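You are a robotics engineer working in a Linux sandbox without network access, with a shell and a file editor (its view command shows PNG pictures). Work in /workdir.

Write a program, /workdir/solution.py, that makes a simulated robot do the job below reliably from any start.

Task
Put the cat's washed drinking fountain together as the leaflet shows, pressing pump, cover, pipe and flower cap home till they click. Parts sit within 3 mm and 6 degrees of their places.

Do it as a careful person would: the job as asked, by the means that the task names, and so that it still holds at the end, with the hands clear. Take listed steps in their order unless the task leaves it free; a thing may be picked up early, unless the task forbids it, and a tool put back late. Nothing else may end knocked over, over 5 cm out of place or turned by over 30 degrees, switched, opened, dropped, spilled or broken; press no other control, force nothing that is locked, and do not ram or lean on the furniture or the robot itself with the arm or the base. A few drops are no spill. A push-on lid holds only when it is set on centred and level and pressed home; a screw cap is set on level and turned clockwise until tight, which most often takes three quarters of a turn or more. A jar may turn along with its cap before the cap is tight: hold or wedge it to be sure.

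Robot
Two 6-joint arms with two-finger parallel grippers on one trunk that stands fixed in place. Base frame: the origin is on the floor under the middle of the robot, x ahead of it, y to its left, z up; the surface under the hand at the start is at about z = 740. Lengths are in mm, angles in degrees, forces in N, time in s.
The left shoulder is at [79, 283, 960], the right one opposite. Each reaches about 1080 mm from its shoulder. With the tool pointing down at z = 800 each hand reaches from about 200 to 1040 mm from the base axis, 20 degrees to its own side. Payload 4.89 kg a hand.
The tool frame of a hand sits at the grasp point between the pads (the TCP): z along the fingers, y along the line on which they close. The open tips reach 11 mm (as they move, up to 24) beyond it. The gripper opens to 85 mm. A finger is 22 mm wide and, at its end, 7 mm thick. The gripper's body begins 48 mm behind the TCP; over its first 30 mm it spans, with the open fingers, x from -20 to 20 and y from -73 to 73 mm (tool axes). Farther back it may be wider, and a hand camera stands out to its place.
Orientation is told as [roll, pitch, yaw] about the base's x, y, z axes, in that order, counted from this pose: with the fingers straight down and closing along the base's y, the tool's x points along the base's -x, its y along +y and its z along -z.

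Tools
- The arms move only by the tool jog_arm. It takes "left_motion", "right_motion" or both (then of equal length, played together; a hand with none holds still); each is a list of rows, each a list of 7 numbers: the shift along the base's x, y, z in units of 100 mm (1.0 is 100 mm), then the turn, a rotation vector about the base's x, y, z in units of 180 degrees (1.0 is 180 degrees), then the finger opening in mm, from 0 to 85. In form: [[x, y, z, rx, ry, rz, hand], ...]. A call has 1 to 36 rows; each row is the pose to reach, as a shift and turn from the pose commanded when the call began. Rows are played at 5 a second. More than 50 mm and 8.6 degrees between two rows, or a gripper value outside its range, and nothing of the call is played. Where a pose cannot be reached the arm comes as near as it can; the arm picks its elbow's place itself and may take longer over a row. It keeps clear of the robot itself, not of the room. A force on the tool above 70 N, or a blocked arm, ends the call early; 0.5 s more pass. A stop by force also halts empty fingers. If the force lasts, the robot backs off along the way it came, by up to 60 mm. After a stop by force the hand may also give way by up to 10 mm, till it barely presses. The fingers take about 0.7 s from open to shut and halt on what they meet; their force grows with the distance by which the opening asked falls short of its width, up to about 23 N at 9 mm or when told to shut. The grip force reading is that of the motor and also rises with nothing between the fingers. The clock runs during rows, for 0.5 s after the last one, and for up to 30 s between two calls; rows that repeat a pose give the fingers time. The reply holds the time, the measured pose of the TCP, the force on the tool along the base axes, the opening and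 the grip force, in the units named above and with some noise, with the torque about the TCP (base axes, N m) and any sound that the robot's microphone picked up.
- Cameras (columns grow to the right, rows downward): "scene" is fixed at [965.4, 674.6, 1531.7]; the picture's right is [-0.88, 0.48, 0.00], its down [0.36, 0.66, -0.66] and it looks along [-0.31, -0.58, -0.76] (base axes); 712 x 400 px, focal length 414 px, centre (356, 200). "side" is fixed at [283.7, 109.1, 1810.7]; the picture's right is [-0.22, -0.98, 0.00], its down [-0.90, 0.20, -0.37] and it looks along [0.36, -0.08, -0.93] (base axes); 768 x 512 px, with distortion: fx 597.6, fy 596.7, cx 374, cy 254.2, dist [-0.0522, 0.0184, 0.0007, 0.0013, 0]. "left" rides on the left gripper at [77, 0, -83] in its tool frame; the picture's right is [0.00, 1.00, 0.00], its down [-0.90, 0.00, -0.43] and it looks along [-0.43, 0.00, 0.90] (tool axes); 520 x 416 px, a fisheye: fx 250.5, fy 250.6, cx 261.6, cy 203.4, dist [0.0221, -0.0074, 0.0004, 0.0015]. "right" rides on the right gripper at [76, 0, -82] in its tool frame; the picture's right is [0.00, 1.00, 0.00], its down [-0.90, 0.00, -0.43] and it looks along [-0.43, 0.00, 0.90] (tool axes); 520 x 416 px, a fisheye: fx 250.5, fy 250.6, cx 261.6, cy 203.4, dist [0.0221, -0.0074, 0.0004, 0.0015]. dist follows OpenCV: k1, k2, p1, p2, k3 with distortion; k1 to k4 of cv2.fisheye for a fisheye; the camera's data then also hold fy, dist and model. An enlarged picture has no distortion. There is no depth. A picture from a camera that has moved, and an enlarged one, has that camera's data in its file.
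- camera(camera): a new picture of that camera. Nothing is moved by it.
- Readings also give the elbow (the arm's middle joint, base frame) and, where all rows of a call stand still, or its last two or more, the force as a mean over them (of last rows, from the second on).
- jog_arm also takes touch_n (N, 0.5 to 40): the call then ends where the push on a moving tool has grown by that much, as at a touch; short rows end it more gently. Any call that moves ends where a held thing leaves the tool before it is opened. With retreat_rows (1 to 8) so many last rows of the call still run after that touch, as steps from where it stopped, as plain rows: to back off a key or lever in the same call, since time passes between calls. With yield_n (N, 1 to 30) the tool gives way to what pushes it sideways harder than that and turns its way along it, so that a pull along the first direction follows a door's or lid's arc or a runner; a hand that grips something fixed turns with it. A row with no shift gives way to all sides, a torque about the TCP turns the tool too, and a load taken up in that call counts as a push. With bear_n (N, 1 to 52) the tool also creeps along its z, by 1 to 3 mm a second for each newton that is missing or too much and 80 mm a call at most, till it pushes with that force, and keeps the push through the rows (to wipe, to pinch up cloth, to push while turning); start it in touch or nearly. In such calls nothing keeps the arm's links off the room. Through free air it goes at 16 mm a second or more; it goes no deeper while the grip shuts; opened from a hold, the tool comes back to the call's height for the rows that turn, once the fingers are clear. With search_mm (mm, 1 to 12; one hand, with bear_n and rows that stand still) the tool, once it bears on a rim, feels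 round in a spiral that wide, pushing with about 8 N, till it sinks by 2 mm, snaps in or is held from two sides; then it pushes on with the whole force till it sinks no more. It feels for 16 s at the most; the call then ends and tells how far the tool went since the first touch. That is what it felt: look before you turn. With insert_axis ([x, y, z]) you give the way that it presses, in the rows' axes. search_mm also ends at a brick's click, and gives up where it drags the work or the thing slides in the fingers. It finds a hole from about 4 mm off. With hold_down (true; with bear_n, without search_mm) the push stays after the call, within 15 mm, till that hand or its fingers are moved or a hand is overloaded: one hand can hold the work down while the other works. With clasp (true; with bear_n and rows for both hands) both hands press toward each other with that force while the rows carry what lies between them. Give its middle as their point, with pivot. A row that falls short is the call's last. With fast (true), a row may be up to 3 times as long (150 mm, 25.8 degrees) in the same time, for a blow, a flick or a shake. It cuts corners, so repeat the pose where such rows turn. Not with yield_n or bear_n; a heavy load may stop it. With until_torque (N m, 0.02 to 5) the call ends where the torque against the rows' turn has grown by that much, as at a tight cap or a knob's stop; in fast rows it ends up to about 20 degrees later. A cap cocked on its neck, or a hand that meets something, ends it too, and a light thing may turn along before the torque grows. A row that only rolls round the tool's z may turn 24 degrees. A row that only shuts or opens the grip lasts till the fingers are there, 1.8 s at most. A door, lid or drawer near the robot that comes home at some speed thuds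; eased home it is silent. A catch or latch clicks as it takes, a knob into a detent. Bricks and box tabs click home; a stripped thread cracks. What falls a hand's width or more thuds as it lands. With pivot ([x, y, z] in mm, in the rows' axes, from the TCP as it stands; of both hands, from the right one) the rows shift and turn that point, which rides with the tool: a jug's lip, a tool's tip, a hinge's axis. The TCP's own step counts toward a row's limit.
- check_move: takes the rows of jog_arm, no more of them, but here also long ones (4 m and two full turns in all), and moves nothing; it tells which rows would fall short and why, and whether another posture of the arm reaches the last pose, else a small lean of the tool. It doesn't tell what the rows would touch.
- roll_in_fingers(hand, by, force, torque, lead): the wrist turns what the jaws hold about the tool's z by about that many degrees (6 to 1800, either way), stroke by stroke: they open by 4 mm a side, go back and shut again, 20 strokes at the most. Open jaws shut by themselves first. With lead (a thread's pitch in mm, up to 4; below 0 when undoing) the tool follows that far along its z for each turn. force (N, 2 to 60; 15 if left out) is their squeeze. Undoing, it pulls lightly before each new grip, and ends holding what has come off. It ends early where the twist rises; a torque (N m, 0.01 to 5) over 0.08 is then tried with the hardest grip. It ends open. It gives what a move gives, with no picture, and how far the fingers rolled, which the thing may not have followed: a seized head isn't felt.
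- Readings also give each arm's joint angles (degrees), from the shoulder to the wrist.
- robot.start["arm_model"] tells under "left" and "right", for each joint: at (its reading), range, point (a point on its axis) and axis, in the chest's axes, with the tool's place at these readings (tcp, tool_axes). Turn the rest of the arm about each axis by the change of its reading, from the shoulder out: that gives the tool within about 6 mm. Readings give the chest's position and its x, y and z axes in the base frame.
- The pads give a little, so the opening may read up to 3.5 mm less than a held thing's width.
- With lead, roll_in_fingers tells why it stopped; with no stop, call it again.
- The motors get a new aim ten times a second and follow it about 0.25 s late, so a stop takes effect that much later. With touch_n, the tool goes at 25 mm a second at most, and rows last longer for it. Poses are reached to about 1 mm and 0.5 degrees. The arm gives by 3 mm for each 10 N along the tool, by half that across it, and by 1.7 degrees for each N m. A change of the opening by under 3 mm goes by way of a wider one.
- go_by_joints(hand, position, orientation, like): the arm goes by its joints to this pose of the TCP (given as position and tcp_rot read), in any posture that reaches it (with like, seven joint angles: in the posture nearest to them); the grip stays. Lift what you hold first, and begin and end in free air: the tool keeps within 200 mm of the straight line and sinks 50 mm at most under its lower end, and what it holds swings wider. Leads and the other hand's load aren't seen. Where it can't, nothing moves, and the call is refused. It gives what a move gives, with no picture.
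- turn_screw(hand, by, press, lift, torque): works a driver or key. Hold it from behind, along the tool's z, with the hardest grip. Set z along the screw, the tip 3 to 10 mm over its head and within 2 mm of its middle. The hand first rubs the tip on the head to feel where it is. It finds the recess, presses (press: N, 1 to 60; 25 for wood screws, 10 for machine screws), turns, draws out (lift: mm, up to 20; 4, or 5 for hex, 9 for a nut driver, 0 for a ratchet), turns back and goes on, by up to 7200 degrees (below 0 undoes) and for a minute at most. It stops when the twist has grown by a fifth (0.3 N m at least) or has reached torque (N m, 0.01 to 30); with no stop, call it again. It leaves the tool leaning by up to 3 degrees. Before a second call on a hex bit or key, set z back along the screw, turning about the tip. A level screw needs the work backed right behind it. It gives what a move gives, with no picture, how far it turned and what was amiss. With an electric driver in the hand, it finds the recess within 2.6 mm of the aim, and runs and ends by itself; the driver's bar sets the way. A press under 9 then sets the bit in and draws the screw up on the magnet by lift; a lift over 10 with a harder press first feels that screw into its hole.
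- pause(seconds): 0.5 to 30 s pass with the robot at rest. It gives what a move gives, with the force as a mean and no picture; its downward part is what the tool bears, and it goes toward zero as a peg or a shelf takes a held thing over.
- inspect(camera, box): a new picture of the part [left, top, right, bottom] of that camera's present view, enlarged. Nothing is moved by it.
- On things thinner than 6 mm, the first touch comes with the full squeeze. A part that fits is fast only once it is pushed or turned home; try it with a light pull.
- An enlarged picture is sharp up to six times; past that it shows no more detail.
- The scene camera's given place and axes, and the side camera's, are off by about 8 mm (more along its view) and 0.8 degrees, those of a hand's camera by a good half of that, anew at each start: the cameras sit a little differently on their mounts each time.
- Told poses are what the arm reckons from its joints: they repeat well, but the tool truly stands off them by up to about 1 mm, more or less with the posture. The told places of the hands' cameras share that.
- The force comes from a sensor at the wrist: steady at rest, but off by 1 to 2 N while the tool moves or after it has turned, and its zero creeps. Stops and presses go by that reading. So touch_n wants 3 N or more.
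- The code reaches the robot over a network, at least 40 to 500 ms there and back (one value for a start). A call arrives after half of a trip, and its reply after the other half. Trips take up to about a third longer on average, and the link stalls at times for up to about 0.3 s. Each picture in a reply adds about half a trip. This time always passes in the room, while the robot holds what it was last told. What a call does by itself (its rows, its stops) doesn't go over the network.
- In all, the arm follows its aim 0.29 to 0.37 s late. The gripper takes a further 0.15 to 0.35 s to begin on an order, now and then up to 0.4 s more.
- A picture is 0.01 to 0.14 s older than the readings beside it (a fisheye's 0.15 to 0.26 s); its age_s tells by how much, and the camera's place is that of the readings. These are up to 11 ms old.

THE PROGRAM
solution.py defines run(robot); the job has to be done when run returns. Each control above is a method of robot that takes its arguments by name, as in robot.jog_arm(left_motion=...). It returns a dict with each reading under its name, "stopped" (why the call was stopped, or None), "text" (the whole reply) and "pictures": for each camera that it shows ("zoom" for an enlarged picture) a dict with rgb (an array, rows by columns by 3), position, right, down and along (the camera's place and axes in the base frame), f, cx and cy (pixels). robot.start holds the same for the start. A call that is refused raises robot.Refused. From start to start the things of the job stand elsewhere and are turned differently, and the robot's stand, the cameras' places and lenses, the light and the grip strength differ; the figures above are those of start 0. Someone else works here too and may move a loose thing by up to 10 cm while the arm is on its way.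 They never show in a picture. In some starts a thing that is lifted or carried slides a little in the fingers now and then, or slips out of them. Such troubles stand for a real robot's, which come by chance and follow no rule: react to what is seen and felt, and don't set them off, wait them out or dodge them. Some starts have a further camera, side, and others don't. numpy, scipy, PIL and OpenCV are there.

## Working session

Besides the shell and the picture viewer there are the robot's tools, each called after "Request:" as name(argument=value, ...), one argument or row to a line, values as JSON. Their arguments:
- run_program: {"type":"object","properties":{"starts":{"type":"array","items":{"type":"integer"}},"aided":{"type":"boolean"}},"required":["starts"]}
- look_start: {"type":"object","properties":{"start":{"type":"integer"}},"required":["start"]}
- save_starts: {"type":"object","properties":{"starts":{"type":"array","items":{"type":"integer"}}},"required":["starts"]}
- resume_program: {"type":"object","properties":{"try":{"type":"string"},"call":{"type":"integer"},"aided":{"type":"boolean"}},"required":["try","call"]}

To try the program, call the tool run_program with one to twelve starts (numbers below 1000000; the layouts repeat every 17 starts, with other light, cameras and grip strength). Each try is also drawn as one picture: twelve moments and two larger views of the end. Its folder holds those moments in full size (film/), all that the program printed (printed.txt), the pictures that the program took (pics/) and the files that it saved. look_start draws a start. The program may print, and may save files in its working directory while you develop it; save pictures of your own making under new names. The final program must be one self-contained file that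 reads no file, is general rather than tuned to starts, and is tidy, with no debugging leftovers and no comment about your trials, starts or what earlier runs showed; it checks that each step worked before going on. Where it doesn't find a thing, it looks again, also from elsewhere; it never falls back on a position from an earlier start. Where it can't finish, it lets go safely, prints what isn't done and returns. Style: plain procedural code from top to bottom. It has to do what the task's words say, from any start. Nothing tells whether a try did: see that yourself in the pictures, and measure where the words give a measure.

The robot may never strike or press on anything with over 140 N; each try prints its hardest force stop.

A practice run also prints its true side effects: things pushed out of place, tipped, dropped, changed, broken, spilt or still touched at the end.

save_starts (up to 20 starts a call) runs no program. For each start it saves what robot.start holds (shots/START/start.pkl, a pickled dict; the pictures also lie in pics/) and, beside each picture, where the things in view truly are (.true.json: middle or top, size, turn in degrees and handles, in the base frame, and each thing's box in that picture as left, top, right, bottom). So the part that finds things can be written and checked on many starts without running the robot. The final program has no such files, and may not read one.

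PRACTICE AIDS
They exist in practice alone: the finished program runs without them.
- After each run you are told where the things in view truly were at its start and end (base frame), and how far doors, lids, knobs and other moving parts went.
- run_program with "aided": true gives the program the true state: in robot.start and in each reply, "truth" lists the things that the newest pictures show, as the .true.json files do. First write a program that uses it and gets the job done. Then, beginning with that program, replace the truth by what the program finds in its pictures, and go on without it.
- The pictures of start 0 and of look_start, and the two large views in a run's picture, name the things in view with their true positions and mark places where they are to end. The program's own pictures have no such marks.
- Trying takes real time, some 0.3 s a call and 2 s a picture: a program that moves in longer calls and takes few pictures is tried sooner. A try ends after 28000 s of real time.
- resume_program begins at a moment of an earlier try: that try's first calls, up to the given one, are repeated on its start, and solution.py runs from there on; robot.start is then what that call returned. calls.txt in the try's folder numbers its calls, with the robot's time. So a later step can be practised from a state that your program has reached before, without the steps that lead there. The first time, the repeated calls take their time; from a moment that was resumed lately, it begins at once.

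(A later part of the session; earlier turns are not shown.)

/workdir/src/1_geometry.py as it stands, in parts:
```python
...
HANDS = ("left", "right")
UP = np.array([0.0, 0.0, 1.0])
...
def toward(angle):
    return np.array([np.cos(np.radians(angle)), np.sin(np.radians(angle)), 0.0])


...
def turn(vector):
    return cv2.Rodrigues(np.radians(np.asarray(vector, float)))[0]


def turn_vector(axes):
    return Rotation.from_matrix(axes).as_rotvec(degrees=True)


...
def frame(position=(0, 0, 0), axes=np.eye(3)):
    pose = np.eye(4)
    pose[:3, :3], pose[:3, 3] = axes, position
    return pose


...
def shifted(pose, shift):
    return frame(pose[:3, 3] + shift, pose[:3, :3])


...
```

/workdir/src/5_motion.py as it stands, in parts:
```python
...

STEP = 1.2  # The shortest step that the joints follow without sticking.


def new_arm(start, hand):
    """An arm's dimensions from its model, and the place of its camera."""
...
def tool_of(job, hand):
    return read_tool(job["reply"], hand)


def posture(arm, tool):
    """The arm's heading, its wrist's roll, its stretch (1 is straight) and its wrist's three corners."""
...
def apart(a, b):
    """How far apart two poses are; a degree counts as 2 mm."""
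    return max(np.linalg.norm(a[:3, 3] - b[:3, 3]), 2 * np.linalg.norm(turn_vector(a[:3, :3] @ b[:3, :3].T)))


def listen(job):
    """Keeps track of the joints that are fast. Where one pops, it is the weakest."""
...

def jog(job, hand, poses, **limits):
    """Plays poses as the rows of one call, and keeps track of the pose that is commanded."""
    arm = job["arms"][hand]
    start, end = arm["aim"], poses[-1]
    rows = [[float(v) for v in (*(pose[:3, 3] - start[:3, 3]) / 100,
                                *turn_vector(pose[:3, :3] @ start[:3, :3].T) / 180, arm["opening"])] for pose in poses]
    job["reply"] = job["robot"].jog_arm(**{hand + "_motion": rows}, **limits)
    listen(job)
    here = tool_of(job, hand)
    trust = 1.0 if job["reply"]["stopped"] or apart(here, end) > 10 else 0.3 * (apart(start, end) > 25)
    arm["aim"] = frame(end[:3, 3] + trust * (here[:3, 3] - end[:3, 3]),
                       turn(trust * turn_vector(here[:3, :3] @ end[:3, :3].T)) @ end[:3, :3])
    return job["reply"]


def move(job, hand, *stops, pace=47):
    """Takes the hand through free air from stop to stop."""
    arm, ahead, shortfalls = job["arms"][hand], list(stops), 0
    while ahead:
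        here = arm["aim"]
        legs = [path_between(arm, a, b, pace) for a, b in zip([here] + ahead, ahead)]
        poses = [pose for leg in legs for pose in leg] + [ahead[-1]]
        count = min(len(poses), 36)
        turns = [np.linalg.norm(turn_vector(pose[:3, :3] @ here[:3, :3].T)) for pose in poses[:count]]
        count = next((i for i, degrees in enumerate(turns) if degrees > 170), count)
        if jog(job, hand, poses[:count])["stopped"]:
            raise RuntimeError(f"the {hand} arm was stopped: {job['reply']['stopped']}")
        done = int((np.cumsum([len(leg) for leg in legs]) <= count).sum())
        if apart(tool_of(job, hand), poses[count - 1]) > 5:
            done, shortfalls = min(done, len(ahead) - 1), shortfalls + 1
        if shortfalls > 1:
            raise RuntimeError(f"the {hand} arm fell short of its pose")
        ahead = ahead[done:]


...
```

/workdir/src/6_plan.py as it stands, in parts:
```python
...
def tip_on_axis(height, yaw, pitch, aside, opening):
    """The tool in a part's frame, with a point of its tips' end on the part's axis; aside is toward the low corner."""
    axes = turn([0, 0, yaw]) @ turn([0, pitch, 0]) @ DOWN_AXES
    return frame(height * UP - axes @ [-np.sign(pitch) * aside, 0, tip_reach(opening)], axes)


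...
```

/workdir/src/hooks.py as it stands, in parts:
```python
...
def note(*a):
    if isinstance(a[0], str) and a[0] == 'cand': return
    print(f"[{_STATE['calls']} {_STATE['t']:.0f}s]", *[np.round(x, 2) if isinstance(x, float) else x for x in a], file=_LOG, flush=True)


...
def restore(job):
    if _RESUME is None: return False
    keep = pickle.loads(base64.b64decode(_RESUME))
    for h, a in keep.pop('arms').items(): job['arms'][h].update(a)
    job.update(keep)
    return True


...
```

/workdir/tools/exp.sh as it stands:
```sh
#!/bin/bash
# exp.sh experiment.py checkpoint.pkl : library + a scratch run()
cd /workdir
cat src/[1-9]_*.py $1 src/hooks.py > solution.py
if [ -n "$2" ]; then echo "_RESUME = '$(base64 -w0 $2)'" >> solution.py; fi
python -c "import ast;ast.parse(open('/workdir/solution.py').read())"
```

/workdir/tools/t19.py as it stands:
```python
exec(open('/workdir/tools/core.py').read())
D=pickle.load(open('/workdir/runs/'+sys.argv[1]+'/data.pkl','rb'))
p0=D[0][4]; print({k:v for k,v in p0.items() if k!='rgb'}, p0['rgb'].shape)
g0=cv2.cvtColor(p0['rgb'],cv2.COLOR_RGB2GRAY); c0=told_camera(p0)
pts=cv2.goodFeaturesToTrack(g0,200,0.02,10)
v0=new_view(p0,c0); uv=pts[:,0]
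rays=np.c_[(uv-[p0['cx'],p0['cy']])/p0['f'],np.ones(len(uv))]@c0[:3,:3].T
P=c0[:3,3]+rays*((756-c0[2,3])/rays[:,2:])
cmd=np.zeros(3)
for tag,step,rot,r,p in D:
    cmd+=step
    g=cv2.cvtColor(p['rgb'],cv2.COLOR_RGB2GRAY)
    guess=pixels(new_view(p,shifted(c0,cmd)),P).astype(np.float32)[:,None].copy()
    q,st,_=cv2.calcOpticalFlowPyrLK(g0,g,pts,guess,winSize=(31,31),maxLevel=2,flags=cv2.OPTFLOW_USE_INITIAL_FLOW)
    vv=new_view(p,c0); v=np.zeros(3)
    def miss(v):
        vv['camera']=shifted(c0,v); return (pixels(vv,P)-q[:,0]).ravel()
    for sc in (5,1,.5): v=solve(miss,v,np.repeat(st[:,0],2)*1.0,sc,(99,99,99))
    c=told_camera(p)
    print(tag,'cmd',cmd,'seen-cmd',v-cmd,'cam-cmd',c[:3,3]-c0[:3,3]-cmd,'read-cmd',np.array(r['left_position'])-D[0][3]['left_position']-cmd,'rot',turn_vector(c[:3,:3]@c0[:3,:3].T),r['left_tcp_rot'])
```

```bash
cd /workdir; head -5 runs/036_start15/log.txt | cut -c1-300; python tools/t19.py 036_start15 | cut -c1-150; cat runs/036_start11/log.txt runs/036_start3/log.txt
```

```text
[5 10s] 9.8 time: 9.8|left_position: [830.9, 61.3, 842.1]|left_tcp_rot: [0.0, 0.1, -15.7]|left_force: [0.4, 0.2, 0.1]|left_moment: [-0.02, 0.08, 0.0]|left_gripper_width: 85.3|left_gripper_force: 0.1|left_joint an
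[7 11s] 11.2 time: 11.2|left_position: [830.9, 61.3, 842.1]|left_tcp_rot: [-0.1, 0.1, -15.7]|left_force: [0.7, 0.3, 0.4]|left_moment: [-0.04, 0.11, 0.0]|left_gripper_width: 85.3|left_gripper_force: 0.2|left_joint 
[9 12s] 12.5 time: 12.5|left_position: [830.9, 61.3, 842.1]|left_tcp_rot: [0.0, 0.1, -15.7]|left_force: [1.0, 0.3, 0.4]|left_moment: [-0.02, 0.16, -0.01]|left_gripper_width: 85.3|left_gripper_force: 0.1|left_joint
[11 14s] 13.9 time: 13.9|left_position: [830.9, 61.3, 842.1]|left_tcp_rot: [-0.1, 0.1, -15.7]|left_force: [1.0, 0.3, 0.2]|left_moment: [-0.02, 0.17, -0.01]|left_gripper_width: 85.3|left_gripper_force: 0.0|left_join
[13 15s] 15.2 time: 15.2|left_position: [832.0, 61.6, 842.0]|left_tcp_rot: [-0.1, 0.1, -15.7]|left_force: [0.9, 0.3, -0.2]|left_moment: [-0.05, 0.15, -0.01]|left_gripper_width: 85.3|left_gripper_force: 0.0|left_joi
{'position': array([756.5,  82.2, 925.7]), 'right': array([ 0.27,  0.96, -0.  ]), 'down': array([ 0.87, -0.24,  0.43]), 'along': array([ 0.41, -0.12, 
0 cmd [0. 0. 0.] seen-cmd [ 0. -0.  0.] cam-cmd [0. 0. 0.] read-cmd [0. 0. 0.] rot [0. 0. 0.] [-0.1, 0.1, -15.7]
1 cmd [0. 0. 0.] seen-cmd [-0.01  0.01  0.01] cam-cmd [0. 0. 0.] read-cmd [0. 0. 0.] rot [-0.  0.  0.] [0.0, 0.1, -15.7]
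1 cmd [0.2 0.  0. ] seen-cmd [-0.19  0.    0.03] cam-cmd [-0.1  0.   0. ] read-cmd [-0.2  0.   0. ] rot [0. 0. 0.] [-0.1, 0.1, -15.7]
1 cmd [0.4 0.  0. ] seen-cmd [-0.4  -0.    0.01] cam-cmd [-0.4  0.   0. ] read-cmd [-0.4  0.   0. ] rot [-0.01  0.    0.  ] [0.0, 0.1, -15.7]
1 cmd [0.6 0.  0. ] seen-cmd [-0.6  -0.    0.03] cam-cmd [-0.6  0.   0. ] read-cmd [-0.6  0.   0. ] rot [-0.01  0.   -0.  ] [-0.1, 0.1, -15.7]
1 cmd [0.8 0.  0. ] seen-cmd [ 0.17  0.34 -0.11] cam-cmd [0.3 0.5 0.1] read-cmd [ 0.3  0.3 -0.1] rot [-0.02  0.   -0.03] [-0.1, 0.1, -15.7]
1 cmd [1. 0. 0.] seen-cmd [-0.02  0.33 -0.1 ] cam-cmd [0.1 0.5 0.1] read-cmd [ 0.1  0.2 -0.1] rot [-0.02 -0.   -0.03] [0.0, 0.1, -15.7]
2 cmd [ 1.3  0.1 20. ] seen-cmd [-0.22  0.25 -0.7 ] cam-cmd [-0.1  0.5 -0.5] read-cmd [-0.3  0.1 -0.5] rot [-0.01 -0.    0.01] [0.0, 0.1, -15.7]
2 cmd [1.6 0.2 0. ] seen-cmd [-0.42  0.13 -0.38] cam-cmd [-0.3  0.3 -0.1] read-cmd [-0.5  0.2 -0.1] rot [ 0.01  0.01 -0.  ] [-0.1, 0.1, -15.7]
2 cmd [ 1.9  0.3 20. ] seen-cmd [ 0.29  0.38 -0.39] cam-cmd [0.5 0.4 0.4] read-cmd [0.3 0.6 0.2] rot [-0.01 -0.01 -0.  ] [-0.1, 0.1, -15.7]
2 cmd [2.2 0.4 0. ] seen-cmd [-0.11  0.16 -0.04] cam-cmd [-0.1  0.5  0.3] read-cmd [0.  0.3 0.2] rot [-0.02  0.01 -0.  ] [0.0, 0.1, -15.7]
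3 cmd [2.4 0.4 1. ] seen-cmd [-0.21  0.13 -0.98] cam-cmd [-0.2  0.5 -0.6] read-cmd [-0.2  0.2 -0.7] rot [-0.03 -0.01 -0.  ] [-0.1, 0.1, -15.7]
3 cmd [2.6 0.4 0. ] seen-cmd [-0.42  0.13  0.02] cam-cmd [-0.4  0.5  0.4] read-cmd [-0.4  0.2  0.3] rot [-0.03 -0.   -0.  ] [0.0, 0.1, -15.7]
3 cmd [2.8 0.4 1. ] seen-cmd [ 0.35  0.47 -0.05] cam-cmd [0.3 0.8 0.2] read-cmd [0.4 0.7 0.3] rot [-0.01 -0.01 -0.01] [-0.1, 0.1, -15.7]
3 cmd [3.  0.4 0. ] seen-cmd [0.12 0.44 0.01] cam-cmd [0.1 0.7 0.4] read-cmd [-0.   0.5  0.4] rot [-0.02 -0.01 -0.01] [0.0, 0.1, -15.7]
3 cmd [3.2 0.4 1. ] seen-cmd [-0.11  0.41 -0.87] cam-cmd [-0.1  0.7 -0.6] read-cmd [-0.1  0.5 -0.6] rot [-0.03 -0.01 -0.02] [0.0, 0.1, -15.7]
3 cmd [3.4 0.4 0. ] seen-cmd [-0.3   0.43  0.11] cam-cmd [-0.3  0.7  0.4] read-cmd [-0.4  0.5  0.4] rot [-0.02 -0.01 -0.01] [-0.1, 0.1, -15.7]
4 cmd [ 3.4  0.4 10. ] seen-cmd [-0.05 -0.09 -0.39] cam-cmd [0.2 0.2 0. ] read-cmd [ 0.1 -0.2 -0.2] rot [ 0.    0.02 -0.01] [0.0, 0.1, -15.7]
4 cmd [3.4 0.4 0. ] seen-cmd [ 0.27 -0.26 -0.23] cam-cmd [0.5 0.2 0.2] read-cmd [-0.   0.   0.1] rot [-0.01 -0.01  0.01] [0.0, 0.1, -15.7]
5 cmd [3.2 0.4 1. ] seen-cmd [ 0.5  -0.25 -0.2 ] cam-cmd [ 0.6 -0.1  0. ] read-cmd [ 0.3 -0.3  0.3] rot [-0.02 -0.01 -0.01] [0.0, 0.1, -15.7]
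5 cmd [3.  0.4 0. ] seen-cmd [ 0.73 -0.26 -0.26] cam-cmd [ 0.8 -0.2  0.3] read-cmd [ 0.6 -0.1  0. ] rot [-0.02 -0.01  0.02] [-0.1, 0.1, -15.7]
5 cmd [2.8 0.4 1. ] seen-cmd [ 0.24 -0.33 -0.4 ] cam-cmd [ 0.5 -0.2 -0.2] read-cmd [ 0.2 -0.4 -0.2] rot [-0.03 -0.01 -0.  ] [0.0, 0.1, -15.7]
5 cmd [2.6 0.4 0. ] seen-cmd [ 0.44 -0.37 -0.44] cam-cmd [ 0.5 -0.1 -0.1] read-cmd [ 0.3 -0.6 -0.2] rot [-0.02 -0.   -0.02] [0.0, 0.1, -15.7]
5 cmd [2.4 0.4 1. ] seen-cmd [ 0.65 -0.35 -0.3 ] cam-cmd [ 0.7 -0.  -0.1] read-cmd [ 0.7 -0.4  0. ] rot [-0.02 -0.01 -0.01] [0.0, 0.1, -15.7]
5 cmd [2.2 0.4 0. ] seen-cmd [-0.42  0.3  -0.28] cam-cmd [-0.4  0.4 -0.1] read-cmd [-0.5  0.6 -0.2] rot [-0.02 -0.   -0.  ] [0.0, 0.1, -15.7]
[0 0s] 0 tool z [ 0.  0. -1.] camera [-73.65  24.12 107.74] (np.float64(-17.838833384706447), np.float64(-3.875399596604796e-15), np.float64(0.8360487342125439))
[11 20s] lean 0 
 [[ 0.   -0.22 -0.58 -1.23 -2.28 -3.37 -2.95 -1.69 -0.11]
 [ 0.   -0.2  -0.42 -0.42 -0.21 -0.23 -0.18 -0.14 -0.17]
 [ 0.   -0.1  -0.25  2.38  5.65  9.1   7.44  3.88  0.39]
 [ 0.   -1.6  -3.8  -4.7  -4.7  -4.7  -4.7  -4.7  -4.6 ]]
[12 21s] 20 tool z [ 0.34 -0.   -0.94] camera [-94.44  30.81  78.5 ] (np.float64(-17.838833384706444), np.float64(-3.531885399045168e-15), np.float64(0.7363891947712757))
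[23 38s] lean 20 
 [[ 0.    0.26  0.59  0.18 -0.35 -1.2  -1.8  -1.18 -0.75 -0.37]
 [ 0.    0.36  0.21  0.25  0.57  0.55  0.68  0.76  0.57  0.48]
 [ 0.   -0.58 -0.51  1.86  5.21  8.82 12.55  9.35  5.78  3.43]
 [ 0.   -2.   -4.   -4.9  -4.9  -5.   -5.   -5.   -4.9  -4.9 ]]
[24 39s] 35 tool z [ 0.57  0.   -0.82] camera [-110.56   36.     50.11] (np.float64(-17.838833384706447), np.float64(-4.780919881951716e-15), np.float64(0.6679186968327145))
[34 54s] lean 35 
 [[ 0.   -0.17 -0.37 -0.58 -1.06 -1.51 -1.23 -0.85 -0.28]
 [ 0.   -0.07 -0.4  -0.47 -0.28 -0.24 -0.26  0.04 -0.27]
 [ 0.    0.29 -0.29  2.59  6.87  9.21  7.75  4.15  0.73]
 [ 0.   -1.8  -3.9  -4.2  -4.3  -4.3  -4.3  -4.2  -4.2 ]]
[35 56s] 50 tool z [ 0.77  0.   -0.64] camera [-119.13   38.76   18.31] (np.float64(-17.83883338470644), np.float64(-3.549990011657042e-15), np.float64(0.6245865027984784))
[45 70s] lean 50 
 [[ 0.    0.44  0.42 -0.03 -0.81 -1.4  -0.7  -0.01  0.34]
 [ 0.    0.49  0.38  0.43  0.66  0.88  0.92  0.99  0.7 ]
 [ 0.   -0.23 -0.2   3.24  6.81 10.43  7.67  4.12  0.86]
 [ 0.   -2.   -4.   -4.2  -4.4  -4.5  -4.4  -4.3  -4.2 ]]
[46 72s] -15 tool z [-0.26 -0.   -0.97] camera [-54.71  18.03 126.97] (np.float64(-17.838833384706444), np.float64(-6.845026715870384e-16), np.float64(0.9148471221783645))
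[56 88s] lean -15 
 [[ 0.    0.26  0.16 -0.21 -1.22 -2.67 -1.59 -0.24  0.71]
 [ 0.   -0.14  0.2   0.81  1.01  1.07  0.96  0.79  0.68]
 [ 0.   -0.09 -0.36  2.57  5.52  9.57  6.32  2.66  0.13]
 [ 0.   -2.2  -4.2  -4.7  -4.7  -4.7  -4.7  -4.7  -4.6 ]]
[0 0s] 0 tool z [ 0.  0. -1.] camera [-75.37 -15.77 107.84] (np.float64(11.600839188866079), np.float64(7.910571501201903e-16), np.float64(0.44840542803256417))
[11 23s] lean 0 
 [[ 0.    0.06  0.24 -0.7  -1.53 -2.69 -1.99 -1.05  0.08]
 [ 0.    0.1   0.34  0.62  0.78  0.75  0.31  0.63  0.55]
 [ 0.   -0.18  0.33  3.57  8.04 12.96  8.88  5.66  0.57]
 [ 0.   -1.7  -4.   -4.6  -4.7  -4.7  -4.7  -4.6  -4.6 ]]
[12 24s] 20 tool z [ 0.34  0.   -0.94] camera [-96.82 -20.17  78.76] (np.float64(11.600839188866088), np.float64(1.529892339484925e-14), np.float64(0.3432872938355893))
[22 43s] lean 20 
 [[ 0.   -0.23  0.26 -0.21 -0.63 -1.72 -0.78  0.03  0.37]
 [ 0.   -0.   -0.04 -0.09  0.22  0.32  0.11  0.1   0.02]
 [ 0.    0.09 -0.2   3.45  7.12 12.65  8.33  3.38  0.54]
 [ 0.   -2.1  -4.   -4.4  -4.5  -4.5  -4.5  -4.4  -4.4 ]]
[23 45s] 35 tool z [ 0.57  0.   -0.82] camera [-113.49  -23.59   50.48] (np.float64(11.600839188866088), np.float64(1.2781652901935884e-14), np.float64(0.2679341328157366))
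[33 63s] lean 35 
 [[ 0.   -0.19  0.11 -0.05 -0.09 -0.8  -0.57 -0.22  0.1 ]
 [ 0.    0.01 -0.47 -0.38 -0.1  -0.31 -0.39 -0.66 -0.9 ]
 [ 0.    0.37  0.52  4.69  7.97 12.7   8.57  5.62  0.4 ]
 [ 0.   -1.9  -4.1  -4.4  -4.5  -4.6  -4.5  -4.5  -4.4 ]]
[34 65s] 50 tool z [ 0.77 -0.   -0.64] camera [-122.42  -25.43   18.76] (np.float64(11.600839188866086), np.float64(9.432992200195469e-15), np.float64(0.22528167338384317))
[34 65s] -15 tool z [-0.26  0.   -0.97] camera [-55.87 -11.76 126.94] (np.float64(11.600839188866082), np.float64(2.2950837117401407e-15), np.float64(0.5275791067850815))
[44 84s] lean -15 
 [[ 0.   -0.1   0.13 -0.69 -1.74 -3.04 -2.02 -1.02 -0.09]
 [ 0.   -0.23  0.1   0.43  0.61  0.53  0.13  0.14  0.2 ]
 [ 0.   -0.23 -0.25  2.79  7.67 13.21  8.65  2.94 -0.51]
 [ 0.   -2.   -4.2  -4.9  -5.   -5.1  -5.   -4.9  -3.8 ]]
```

```bash
cd /workdir
python - <<'EOF'
import re
p='/workdir/src/5_motion.py'; s=open(p).read()
old=s[s.index('def jog(job'):s.index('def move(job')]
new='''def jog(job, hand, poses, **limits):
    """Plays poses as the rows of one call, and keeps track of the pose that is commanded."""
    arm = job["arms"][hand]
    start = arm["aim"]
    rows = np.round([[*(pose[:3, 3] - start[:3, 3]) / 100, *turn_vector(pose[:3, :3] @ start[:3, :3].T) / 180,
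                      arm["opening"]] for pose in poses], 3)
    job["reply"] = job["robot"].jog_arm(**{hand + "_motion": rows.tolist()}, **limits)
    listen(job)
    end, here = frame(start[:3, 3] + 100 * rows[-1, :3], turn(180 * rows[-1, 3:6]) @ start[:3, :3]), tool_of(job, hand)
    trust = 1.0 if job["reply"]["stopped"] or apart(here, end) > 10 else 0.15 * (apart(start, end) > 25)
    arm["aim"] = frame(end[:3, 3] + trust * (here[:3, 3] - end[:3, 3]),
                       turn(trust * turn_vector(here[:3, :3] @ end[:3, :3].T)) @ end[:3, :3])
    return job["reply"]


def centre_aim(job, hand):
    """Puts the commanded pose in the middle of a cell of the grid on which the arm moves.

    Near a cell's border, a step up or down may throw the hand sideways by a whole cell.
    """
    arm, start = job["arms"][hand], job["arms"][hand]["aim"]
    strays, places = [], []
    for i in range(12):
        offset = 0.61 * CELL * np.sqrt((i + 0.5) / 12) * toward(137.5 * i) + 2 * CELL * (1 - i % 2) * UP
        strays.append(jog(job, hand, [shifted(start, offset)] * 2)[hand + "_position"] - arm["aim"][:3, 3])
    arm["aim"] = shifted(arm["aim"], np.mean(strays, 0))
    for rise in (2, -2, 2, -2, 2, -2):
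        places.append(tool_of(job, hand)[:3, 3] * [1, 1, 0])
        jog(job, hand, [frame(np.mean(places, 0) + (arm["aim"][2, 3] + rise * CELL) * UP, arm["aim"][:3, :3])] * 2)
    note('centred', np.mean(strays, 0), np.std(places, 0), tool_of(job, hand)[:3, 3] - arm['aim'][:3, 3])  #DBG


'''
s=s.replace(old,new).replace("STEP = 1.2  # The shortest step that the joints follow without sticking.","STEP = 1.2\nCELL = 1.0  # The arm moves on a grid this fine.")
open(p,'w').write(s)
EOF
cat > exp/e13.py <<'EOF'

def run(robot):
    job = {"robot": robot, "reply": robot.start, "arms": {hand: new_arm(robot.start, hand) for hand in HANDS}, 'clicked': set(), 'pushed': None}
    restore(job); hand = 'left'; a = job['arms'][hand]; job['clicked'] = {'motor', 'cover', 'pipe'}; job['pushed'] = 'cap'
    az = posture(a, a['aim'])[0]; R = turn([0, 0, az])
    top = np.r_[a['aim'][:2, 3], 889.0]; note('start', a['aim'][:3, 3])
    def cycle(lean, off, limit):
        tool = frame(top + off * toward(az)) @ tip_on_axis(0, az, -lean, 11 if lean else 0, 0)
        move(job, hand, shifted(a['aim'], 15 * UP), shifted(tool, 15 * UP), shifted(tool, 4 * UP), pace=10)
        centre_aim(job, hand); out = []
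        def go(dz):
            r = jog(job, hand, [shifted(a['aim'], dz * UP)] * 3)
            out.append(np.r_[np.array(r['left_mean force']) @ R, (r['left_position'] - a['aim'][:3, 3]) @ R, (np.array(r['left_moment']) @ R)[1] * 10])
            return out[-1][2] - out[0][2], r.get('heard')
        for n in range(16):
            f, heard = go(-1)
            if f > limit or heard: break
        for _ in range(round(f / 1.7) + 1): go(1)
        out = np.array(out); out[:, :3] -= out[:2, :3].mean(0); out[:, 6] -= out[:2, 6].mean()
        note('lean', lean, 'off', off, job['clicked'], '\n', out.T.round(1))
        return 'cover' in job['clicked']
    for args in ((0, 0, 6.5), (35, 0, 6.5), (35, -6, 6.5), (35, -4, 15), (35, -4, 13), (0, 0, 10), (0, 0, 13)):
        if not cycle(*args): break
    move(job, hand, shifted(a['aim'], 45 * UP))
EOF
tools/exp.sh exp/e13.py runs/021_start15/ck_23_above.pkl
```

```text
(no output)
```

Request:
resume_program(
  try="021_start15",
  call=167,
  aided=true,
)

```text
start 15: the program ran to its end; ended at 510 s after 148 calls; force stops 0; side effects: none; picture: runs/037_start15/film.png
truly, at the start (base frame, mm): pump impeller middle [542.0, 85.0, 765.0], turned -172.0 degrees; foam sleeve middle [395.0, -76.0, 767.0], turned 27.0 degrees; filter tray middle [805.0, 39.0, 761.0], turned -143.0 degrees; carbon filter pod middle [845.0, 324.0, 747.0], turned -100.0 degrees; carbon filter pod middle [471.0, 52.0, 754.0], turned 131.0 degrees; carbon filter pod middle [250.0, -231.0, 759.0], turned 53.0 degrees; fountain lid middle [506.0, -237.0, 765.0], turned -135.0 degrees; leaf collar middle [781.0, 242.0, 759.0], turned 150.0 degrees; petal ring middle [400.0, -371.0, 759.0], turned 178.0 degrees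; pump motor middle [694.0, 123.0, 765.0], turned -135.0 degrees; pump cover middle [501.0, -18.0, 765.0], turned -138.0 degrees; riser pipe middle [362.0, -154.0, 794.0], turned -135.0 degrees; flower cap middle [592.0, 66.0, 760.0], turned 26.0 degrees; fountain bowl middle [648.0, -90.0, 788.0], turned -135.0 degrees; fountain parts board middle [612.0, -53.0, 754.0], turned -135.0 degrees; cat fountain leaflet middle [885.0, -184.0, 873.0], turned -135.0 degrees
truly, at the end (base frame, mm): foam sleeve middle [648.0, -91.0, 777.0], turned 38.0 degrees; filter tray middle [805.0, 39.0, 761.0], turned -143.0 degrees; carbon filter pod middle [845.0, 324.0, 747.0], turned -100.0 degrees; carbon filter pod middle [471.0, 53.0, 754.0], turned 131.0 degrees; carbon filter pod middle [250.0, -231.0, 759.0], turned 53.0 degrees; fountain lid middle [506.0, -237.0, 765.0], turned -135.0 degrees; leaf collar middle [781.0, 242.0, 759.0], turned 150.0 degrees; petal ring middle [400.0, -371.0, 759.0], turned 178.0 degrees; pump cover middle [648.0, -90.0, 794.0], turned -79.0 degrees; riser pipe middle [648.0, -90.0, 838.0], turned -120.0 degrees; flower cap middle [648.0, -90.0, 881.0], turned 11.0 degrees; fountain bowl middle [648.0, -90.0, 788.0], turned -135.0 degrees; fountain parts board middle [612.0, -53.0, 754.0], turned -135.0 degrees; cat fountain leaflet middle [885.0, -184.0, 873.0], turned -135.0 degrees
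sim 509.8 cpu 0 calls 146
```

```bash
cd /workdir; cat runs/037*/log.txt
```

```text
[0 0s] start [647.3 -89.7 916.9]
[19 332s] centred [ 0.04 -0.01  0.14] [0.05 0.13 0.  ] [-0.14 -0.19  0.06]
[33 352s]    jog {} F [0.7, 0.0, -0.3] w 0.0 z 913.6 {'heard': 'snap'}
[34 354s] lean 0 off 0 {'pipe', 'motor', 'cover', 'cap'} 
 [[ 0.  -0.  -0.2 -0.2  0.  -0.1 -0.2 -0.4 -0.6  0.  -0.  -0.   0.1 -0.   0. ]
 [ 0.1 -0.1 -0.2  0.1  0.1  0.2  0.1  0.1  0.2 -0.5 -0.3  0.   0.1  0.2  0. ]
 [ 0.  -0.   0.   0.2  0.6  2.7  4.6  6.4  8.1  6.9  4.8  3.1  1.   0.  -0.1]
 [-0.   0.1  0.1 -0.1 -0.1 -0.1  0.1  0.3  0.6  0.2  0.4  0.4  0.3  0.4  0.4]
 [-0.2 -0.2 -0.  -0.1 -0.1 -0.2 -0.2 -0.2 -0.2  0.2  0.1  0.  -0.  -0.2 -0.2]
 [ 0.4  0.2  0.4  0.1  0.4  1.3  2.3  3.2  4.1  3.2  2.2  1.3  0.4  0.2  0.5]
 [ 0.2 -0.2 -0.  -0.1 -0.4 -0.4 -0.4 -0.3  0.1 -0.2 -0.3 -0.5  0.1 -0.3 -0.4]]
[53 380s] centred [0.01 0.02 0.2 ] [0.11 0.09 0.  ] [-0.22  0.12 -0.1 ]
[68 401s] lean 35 off 0 {'pipe', 'motor', 'cover', 'cap'} 
 [[-0.1  0.1  0.  -0.  -0.1  0.  -0.1 -0.1 -0.2 -0.   0.3  0.5  0.4  0.2 -0. ]
 [ 0.1 -0.1 -0.3 -0.2 -0.1 -0.   0.1  0.1  0.2  0.2  0.2  0.1  0.  -0.   0. ]
 [-0.1  0.1  0.1  0.1  1.4  2.8  4.4  6.2  8.   6.5  4.5  2.8  1.   0.  -0.2]
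 [-0.1 -0.2 -0.1 -0.2 -0.3 -0.3 -0.3 -0.3 -0.3 -0.3 -0.3 -0.3 -0.3 -0.4 -0.4]
 [-0.   0.  -0.  -0.3 -0.4 -0.1 -0.1 -0.1 -0.1 -0.1 -0.1 -0.1 -0.1 -0.2 -0.3]
 [-0.4 -0.6 -0.4 -0.3  0.2  1.1  2.1  3.   4.   3.1  2.1  1.1  0.2  0.4  0.3]
 [-0.2  0.2  0.1 -0.1  0.2  0.1 -0.3 -0.5 -0.5 -0.4  0.   0.4  0.2 -0.  -0.2]]
[87 426s] centred [ 0.07 -0.06  0.05] [0.14 0.08 0.  ] [-0.08 -0.02 -0.15]
[101 447s] lean 35 off -6 {'pipe', 'motor', 'cover', 'cap'} 
 [[ 0.  -0.  -0.2 -0.1 -0.1 -0.3 -0.  -0.2 -0.6 -0.5 -0.2 -0.2  0.1 -0.3]
 [ 0.1 -0.1 -0.1 -0.3 -0.1 -0.1  0.1  0.1  0.  -0.   0.2 -0.3 -0.2 -0.1]
 [ 0.  -0.   0.1  0.   0.1  1.9  4.   5.7  7.3  6.   4.3  2.7  0.6 -0.5]
 [ 0.1 -0.2 -0.2  0.  -0.  -0.2 -0.3 -0.5 -0.2 -0.3 -0.5 -0.4 -0.5 -0.3]
 [-0.1 -0.2 -0.3 -0.  -0.2 -0.2 -0.2 -0.3 -0.  -0.2 -0.3 -0.  -0.2 -0.2]
 [-0.2 -0.5  0.  -0.2 -0.4  0.5  1.5  2.4  3.2  2.4  1.4  0.5 -0.5 -0.5]
 [ 0.1 -0.1 -0.4 -1.  -0.6 -1.3 -0.6 -0.5 -0.5 -0.9 -1.4 -0.8 -0.5 -1. ]]
[120 472s] centred [-0.07 -0.02  0.01] [0.13 0.05 0.  ] [-0.02 -0.2  -0.26]
[134 492s]    jog {} F [-1.3, 2.6, 17.0] w 0.0 z 913.9 {'heard': 'pop'}
[145 508s] lean 35 off -4 {'pipe', 'motor', 'cap'} 
 [[ 0.1 -0.1 -0.1 -0.2 -0.3 -0.3 -0.2 -0.6 -0.3 -0.4 -1.  -1.3 -1.6 -2.9 -1.8 -1.4 -1.3 -0.8 -0.9 -0.6 -0.9 -0.4 -0.6 -0.7 -0.5]
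 [ 0.  -0.  -0.2 -0.   0.1  0.1  0.1 -0.4 -0.3 -0.2 -0.4 -0.2  0.2 -0.2  0.2  0.5  0.1  0.3  0.1  0.2 -0.3 -0.1 -0.   0.1 -0.1]
 [-0.1  0.  -0.2 -0.   1.   2.4  4.4  6.1  7.9  9.5 11.4 13.2 14.9 16.4 14.9 13.4 11.6 10.   8.3  6.6  4.5  2.7  0.6 -0.5 -0.7]
 [-0.   0.1 -0.  -0.1 -0.1 -0.3 -0.4 -0.2 -0.4 -0.5 -0.3 -0.3 -0.4 -0.3 -0.4 -0.5 -0.4 -0.5 -0.5 -0.6 -0.4 -0.6 -0.4 -0.2 -0.2]
 [-0.   0.  -0.1 -0.1 -0.2 -0.2 -0.3 -0.  -0.1 -0.3 -0.2 -0.3 -0.4  0.1 -0.1 -0.2 -0.1 -0.2 -0.  -0.1  0.1 -0.   0.4  0.2  0.2]
 [-0.2 -0.2 -0.2 -0.2  0.   1.   1.9  2.8  3.8  4.7  5.6  6.6  7.6  8.6  7.6  6.6  5.7  4.7  3.7  2.8  1.9  0.9  0.1 -0.1  0.1]
 [ 0.5 -0.5  0.4  0.2  0.   0.5  0.4 -0.2  0.  -0.2 -0.4 -0.2 -0.8  0.1 -0.6 -0.7 -0.1 -0.2 -0.  -0.5 -0.3 -0.4  0.  -0.1 -0.3]]
```

```bash
cd /workdir
sed -i 's/for args in .*/for args in ((0, 0, 14), (0, 0, 10.5), (0, 0, 25)):/' exp/e13.py; sed -i 's/for n in range(16)/for n in range(20)/' exp/e13.py; tools/exp.sh exp/e13.py runs/021_start15/ck_23_above.pkl
```

```text
(no output)
```

Request:
resume_program(
  try="021_start15",
  call=167,
  aided=true,
)

```text
start 15: the program ran to its end; ended at 414 s after 79 calls; force stops 0; side effects: none; picture: runs/038_start15/film.png
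truly, at the start (base frame, mm): pump impeller middle [542.0, 85.0, 765.0], turned -172.0 degrees; foam sleeve middle [395.0, -76.0, 767.0], turned 27.0 degrees; filter tray middle [805.0, 39.0, 761.0], turned -143.0 degrees; carbon filter pod middle [845.0, 324.0, 747.0], turned -100.0 degrees; carbon filter pod middle [471.0, 52.0, 754.0], turned 131.0 degrees; carbon filter pod middle [250.0, -231.0, 759.0], turned 53.0 degrees; fountain lid middle [506.0, -237.0, 765.0], turned -135.0 degrees; leaf collar middle [781.0, 242.0, 759.0], turned 150.0 degrees; petal ring middle [400.0, -371.0, 759.0], turned 178.0 degrees; pump motor middle [694.0, 123.0, 765.0], turned -135.0 degrees; pump cover middle [501.0, -18.0, 765.0], turned -138.0 degrees; riser pipe middle [362.0, -154.0, 794.0], turned -135.0 degrees; flower cap middle [592.0, 66.0, 760.0], turned 26.0 degrees; fountain bowl middle [648.0, -90.0, 788.0], turned -135.0 degrees; fountain parts board middle [612.0, -53.0, 754.0], turned -135.0 degrees; cat fountain leaflet middle [885.0, -184.0, 873.0], turned -135.0 degrees
truly, at the end (base frame, mm): foam sleeve middle [648.0, -91.0, 777.0], turned 38.0 degrees; filter tray middle [805.0, 39.0, 761.0], turned -143.0 degrees; carbon filter pod middle [845.0, 324.0, 747.0], turned -100.0 degrees; carbon filter pod middle [471.0, 53.0, 754.0], turned 131.0 degrees; carbon filter pod middle [250.0, -231.0, 759.0], turned 53.0 degrees; fountain lid middle [506.0, -237.0, 765.0], turned -135.0 degrees; leaf collar middle [781.0, 242.0, 759.0], turned 150.0 degrees; petal ring middle [400.0, -371.0, 759.0], turned 178.0 degrees; pump cover middle [648.0, -90.0, 794.0], turned -79.0 degrees; riser pipe middle [648.0, -90.0, 838.0], turned -120.0 degrees; flower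 cap middle [648.0, -90.0, 880.0], turned 11.0 degrees; fountain bowl middle [648.0, -90.0, 788.0], turned -135.0 degrees; fountain parts board middle [612.0, -53.0, 754.0], turned -135.0 degrees; cat fountain leaflet middle [885.0, -184.0, 873.0], turned -135.0 degrees
sim 413.4 cpu 0 calls 77
```

```bash
cd /workdir; cat runs/038*/log.txt
```

```text
[0 0s] start [647.3 -89.7 916.9]
[19 332s] centred [ 0.05 -0.07  0.31] [0.07 0.13 0.  ] [-0.25 -0.03 -0.21]
[30 348s]    jog {} F [0.1, 0.6, 9.6] w 0.0 z 911.4 {'heard': 'snap'}
[37 358s] lean 0 off 0 {'cap', 'motor', 'pipe', 'cover'} 
 [[ 0.  -0.  -0.  -0.1  0.1 -0.  -0.1 -0.4 -0.2 -0.  -0.8 -0.2 -0.3  0.3  0.1  0.1 -0.1 -0.1]
 [ 0.1 -0.1 -0.2 -0.  -0.   0.1  0.   0.1 -0.2 -0.5 -0.2 -0.2  0.   0.2  0.1  0.3  0.2 -0. ]
 [ 0.  -0.  -0.   0.3  1.1  2.8  4.5  6.3  8.   9.8 10.3  8.6  6.5  4.6  2.7  1.  -0.  -0.2]
 [-0.  -0.  -0.  -0.1 -0.1 -0.1  0.   0.3  0.3  0.1  0.6  0.3  0.6  0.3  0.4  0.4  0.4  0.4]
 [-0.3 -0.4 -0.  -0.3 -0.2 -0.3 -0.4 -0.3 -0.2  0.1  0.   0.3  0.2  0.  -0.  -0.  -0.  -0.2]
 [-0.4 -0.1 -0.3 -0.4 -0.   0.9  1.9  2.8  3.7  4.6  4.8  3.8  2.8  1.9  0.9 -0.  -0.2 -0.1]
 [ 0.2 -0.2  0.4  0.  -0.1 -0.3 -0.3 -0.2  0.2 -0.1 -0.3 -0.6  0.2 -0.5 -0.3 -0.5 -0.3 -0. ]]
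[56 383s] centred [0.16 0.11 0.12] [0.11 0.12 0.  ] [-0.11 -0.03 -0.42]
[68 400s]    jog {} F [-0.5, 0.6, 11.6] w 0.0 z 911.2 {'heard': 'pop'}
[76 412s] lean 0 off 0 {'cap', 'motor', 'pipe'} 
 [[ 0.2 -0.2 -0.2  0.1  0.2  0.2  0.1 -0.1 -0.2 -0.9 -0.2 -1.3 -0.3 -0.6 -0.1 -0.2  0.4  0.3  0.3  0. ]
 [ 0.  -0.   0.1  0.2  0.4  0.6  0.7  0.5  0.6  0.7  0.1  0.1 -0.3 -0.1 -0.1  0.2  0.1  0.2  0.4  0.2]
 [-0.   0.   0.  -0.1 -0.1  1.   2.5  4.4  6.1  8.1  9.8 11.7 10.2  8.2  6.4  4.7  2.6  0.4 -0.4 -0.6]
 [ 0.  -0.1 -0.1  0.1  0.   0.1  0.1  0.2  0.4  0.6  0.4  0.7  0.3  0.6  0.5  0.6  0.2  0.2 -0.1 -0.1]
 [-0.3 -0.1 -0.1 -0.2 -0.  -0.3 -0.3 -0.4 -0.4 -0.5 -0.  -0.3 -0.1 -0.4 -0.3 -0.4 -0.3 -0.3 -0.1 -0.1]
 [-0.3 -0.3 -0.2 -0.4 -0.4 -0.   1.   2.   2.9  3.9  4.9  5.8  4.8  3.8  2.8  1.9  0.9 -0.   0.1 -0.1]
 [ 0.4 -0.4  0.3  0.5  0.5  0.   0.1  0.1  0.7 -0.2  0.3  0.7  0.6  0.3  0.7  0.6  0.6  0.4  0.3 -0.2]]
```

```bash
cd /workdir
cat > exp/e14.py <<'EOF'

def run(robot):
    job = {"robot": robot, "reply": robot.start, "arms": {hand: new_arm(robot.start, hand) for hand in HANDS}, 'clicked': set(), 'pushed': None}
    restore(job); hand = 'left'; a = job['arms'][hand]; job['clicked'] = {'motor', 'cover', 'pipe'}; job['pushed'] = 'cap'
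    az = posture(a, a['aim'])[0]; R = turn([0, 0, az])
    top = np.r_[a['aim'][:2, 3], 889.0]
    tool = frame(top) @ tip_on_axis(0, az, 0, 0, 0)
    move(job, hand, shifted(tool, 15 * UP), shifted(tool, 2 * UP), pace=10)
    centre_aim(job, hand)
    def go(*dz, pause=False):
        r = jog(job, hand, [shifted(a['aim'], d * UP) for d in dz]) if dz else robot.pause(seconds=2)
        if 'left_mean force' not in r: r = robot.pause(seconds=0.6)
        out.append(np.r_[np.array(r['left_mean force']) @ R, (r['left_position'] - a['aim'][:3, 3]) @ R])
    def recentre():
        P = []
        for dz in (2, -2, 2, -2):
            P.append(jog(job, hand, [shifted(a['aim'], dz * UP)] * 2)['left_position'])
        a['aim'] = a['aim'].copy(); goal = a['aim'].copy(); goal[:2, 3] = np.mean(P, 0)[:2]
        jog(job, hand, [goal] * 2)
    S = lambda d: (d, d, d)
    plans = {'steps+holds': [S(-1)] * 6 + [S(0)] * 3 + [()] * 2 + [(0,) * 20] + [S(1)] * 6,
             'one row': [S(-1), (-5,), (), S(0), (5,), S(1)],
             'ramp': [S(-1), (-1, -2, -3, -4, -5), (), S(0), (1, 2, 3, 4, 5), S(1)],
             'slow ramp': [S(-1), tuple(-np.arange(1, 21) / 4), (), S(0), tuple(np.arange(1, 21) / 4), S(1)],
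             'single rows': [(-1,)] * 6 + [(1,)] * 6}
    for name, plan in plans.items():
        out = []
        for dz in plan: go(*dz)
        o = np.array(out); o[:, :3] -= o[0, :3]
        note(name, job['clicked'], '\n', o.T.round(1)); recentre()
    move(job, hand, shifted(a['aim'], 45 * UP))
EOF
tools/exp.sh exp/e14.py runs/021_start15/ck_23_above.pkl
```

```text
(no output)
```

Request:
resume_program(
  try="021_start15",
  call=167,
  aided=true,
)

```text
start 15: the program ran to its end; ended at 469 s after 113 calls; force stops 0; side effects: none; picture: runs/039_start15/film.png
truly, at the start (base frame, mm): pump impeller middle [542.0, 85.0, 765.0], turned -172.0 degrees; foam sleeve middle [395.0, -76.0, 767.0], turned 27.0 degrees; filter tray middle [805.0, 39.0, 761.0], turned -143.0 degrees; carbon filter pod middle [845.0, 324.0, 747.0], turned -100.0 degrees; carbon filter pod middle [471.0, 52.0, 754.0], turned 131.0 degrees; carbon filter pod middle [250.0, -231.0, 759.0], turned 53.0 degrees; fountain lid middle [506.0, -237.0, 765.0], turned -135.0 degrees; leaf collar middle [781.0, 242.0, 759.0], turned 150.0 degrees; petal ring middle [400.0, -371.0, 759.0], turned 178.0 degrees; pump motor middle [694.0, 123.0, 765.0], turned -135.0 degrees; pump cover middle [501.0, -18.0, 765.0], turned -138.0 degrees; riser pipe middle [362.0, -154.0, 794.0], turned -135.0 degrees; flower cap middle [592.0, 66.0, 760.0], turned 26.0 degrees; fountain bowl middle [648.0, -90.0, 788.0], turned -135.0 degrees; fountain parts board middle [612.0, -53.0, 754.0], turned -135.0 degrees; cat fountain leaflet middle [885.0, -184.0, 873.0], turned -135.0 degrees
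truly, at the end (base frame, mm): foam sleeve middle [648.0, -91.0, 777.0], turned 38.0 degrees; filter tray middle [805.0, 39.0, 761.0], turned -143.0 degrees; carbon filter pod middle [845.0, 324.0, 747.0], turned -100.0 degrees; carbon filter pod middle [471.0, 53.0, 754.0], turned 131.0 degrees; carbon filter pod middle [250.0, -231.0, 759.0], turned 53.0 degrees; fountain lid middle [506.0, -237.0, 765.0], turned -135.0 degrees; leaf collar middle [781.0, 242.0, 759.0], turned 150.0 degrees; petal ring middle [400.0, -371.0, 759.0], turned 178.0 degrees; pump cover middle [648.0, -90.0, 794.0], turned -79.0 degrees; riser pipe middle [648.0, -90.0, 838.0], turned -120.0 degrees; flower cap middle [648.0, -90.0, 881.0], turned 11.0 degrees; fountain bowl middle [648.0, -90.0, 788.0], turned -135.0 degrees; fountain parts board middle [612.0, -53.0, 754.0], turned -135.0 degrees; cat fountain leaflet middle [885.0, -184.0, 873.0], turned -135.0 degrees
sim 468.4 cpu 0 calls 111
```

```bash
cd /workdir; cat runs/039*/log.txt
```

```text
[19 331s] centred [ 0.07 -0.04  0.53] [0.07 0.14 0.  ] [-0.07 -0.06 -0.12]
[35 360s]    jog {} F [0.8, 0.1, -0.6] w 0.0 z 913.8 {'heard': 'snap'}
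[37 363s] steps+holds {'pipe', 'motor', 'cover', 'cap'} 
 [[ 0.   0.   0.  -0.  -0.2 -0.4 -0.4 -0.3 -0.3 -0.3 -0.3 -0.3 -0.4  0.2 -0.1 -0.1 -0.2 -0. ]
 [ 0.  -0.1 -0.1 -0.2 -0.2 -0.1 -0.1 -0.2 -0.3 -0.3 -0.2 -0.1 -0.  -0.3 -0.2 -0.2 -0.3 -0.2]
 [ 0.   0.2  0.5  2.6  4.8  6.7  6.7  6.6  6.6  6.6  6.5  6.5  5.1  3.2  1.2 -0.  -0.2 -0.4]
 [-0.3 -0.1  0.   0.   0.2  0.4  0.4  0.4  0.4  0.4  0.5  0.5  0.6  0.2  0.2  0.1 -0.   0.2]
 [-0.  -0.2 -0.2 -0.2 -0.2 -0.3 -0.3 -0.3 -0.3 -0.3 -0.4 -0.4 -0.4 -0.2 -0.2 -0.1 -0.1 -0.3]
 [-0.2 -0.3  0.2  1.   2.   2.9  2.9  2.9  2.9  2.9  2.9  2.9  1.9  1.   0.2 -0.  -0.2  0.1]]
[50 381s] one row {'pipe', 'motor', 'cover', 'cap'} 
 [[ 0.  -0.7 -0.6 -0.5  0.1  0.1]
 [ 0.   0.2  0.1  0.1  0.1  0. ]
 [ 0.   5.3  5.3  5.2 -0.5 -0.4]
 [ 0.1  0.2  0.2  0.2  0.2 -0. ]
 [-0.1  0.1  0.1  0.1 -0.2 -0.3]
 [-0.1  2.8  2.8  2.8 -0.4 -0. ]]
[63 401s] ramp {'pipe', 'motor', 'cover', 'cap'} 
 [[ 0.  -0.7 -0.6 -0.5 -0.2 -0.2]
 [ 0.   0.3  0.3  0.3  0.1  0.1]
 [ 0.   6.1  6.1  6.  -0.1 -0.1]
 [-0.   0.5  0.5  0.5 -0.  -0.1]
 [ 0.1 -0.4 -0.4 -0.4  0.1  0.2]
 [-0.1  2.9  2.9  2.9 -0.   0.3]]
[76 426s] slow ramp {'pipe', 'motor', 'cover', 'cap'} 
 [[ 0.  -0.4 -0.4 -0.4 -0.1 -0.1]
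 [ 0.   0.4  0.3  0.2  0.1  0.1]
 [ 0.   6.3  6.3  6.3 -0.  -0.2]
 [-0.   0.1  0.1  0.1  0.2  0.1]
 [ 0.1 -0.  -0.1 -0.1 -0.3 -0.3]
 [-0.   2.9  2.9  2.9 -0.1  0.1]]
[105 461s] single rows {'pipe', 'motor', 'cover', 'cap'} 
 [[ 0.   0.1  0.1  0.2  0.2 -0.1 -0.1  0.   0.1  0.3  0.1  0.2]
 [ 0.   0.   0.2  0.1  0.1  0.2  0.1  0.1  0.  -0.1 -0.   0.1]
 [ 0.   0.   0.2  2.5  4.5  6.2  4.6  2.6  0.1 -0.4 -0.6 -0.6]
 [-0.1 -0.3 -0.1 -0.   0.1  0.2  0.4  0.2  0.3  0.3  0.4  0.4]
 [ 0.   0.1  0.  -0.1 -0.1 -0.2 -0.2 -0.2 -0.2 -0.2 -0.2 -0.2]
 [ 0.2 -0.  -0.3  0.6  1.6  2.5  1.6  0.6 -0.3 -0.1 -0.2 -0.2]]
```

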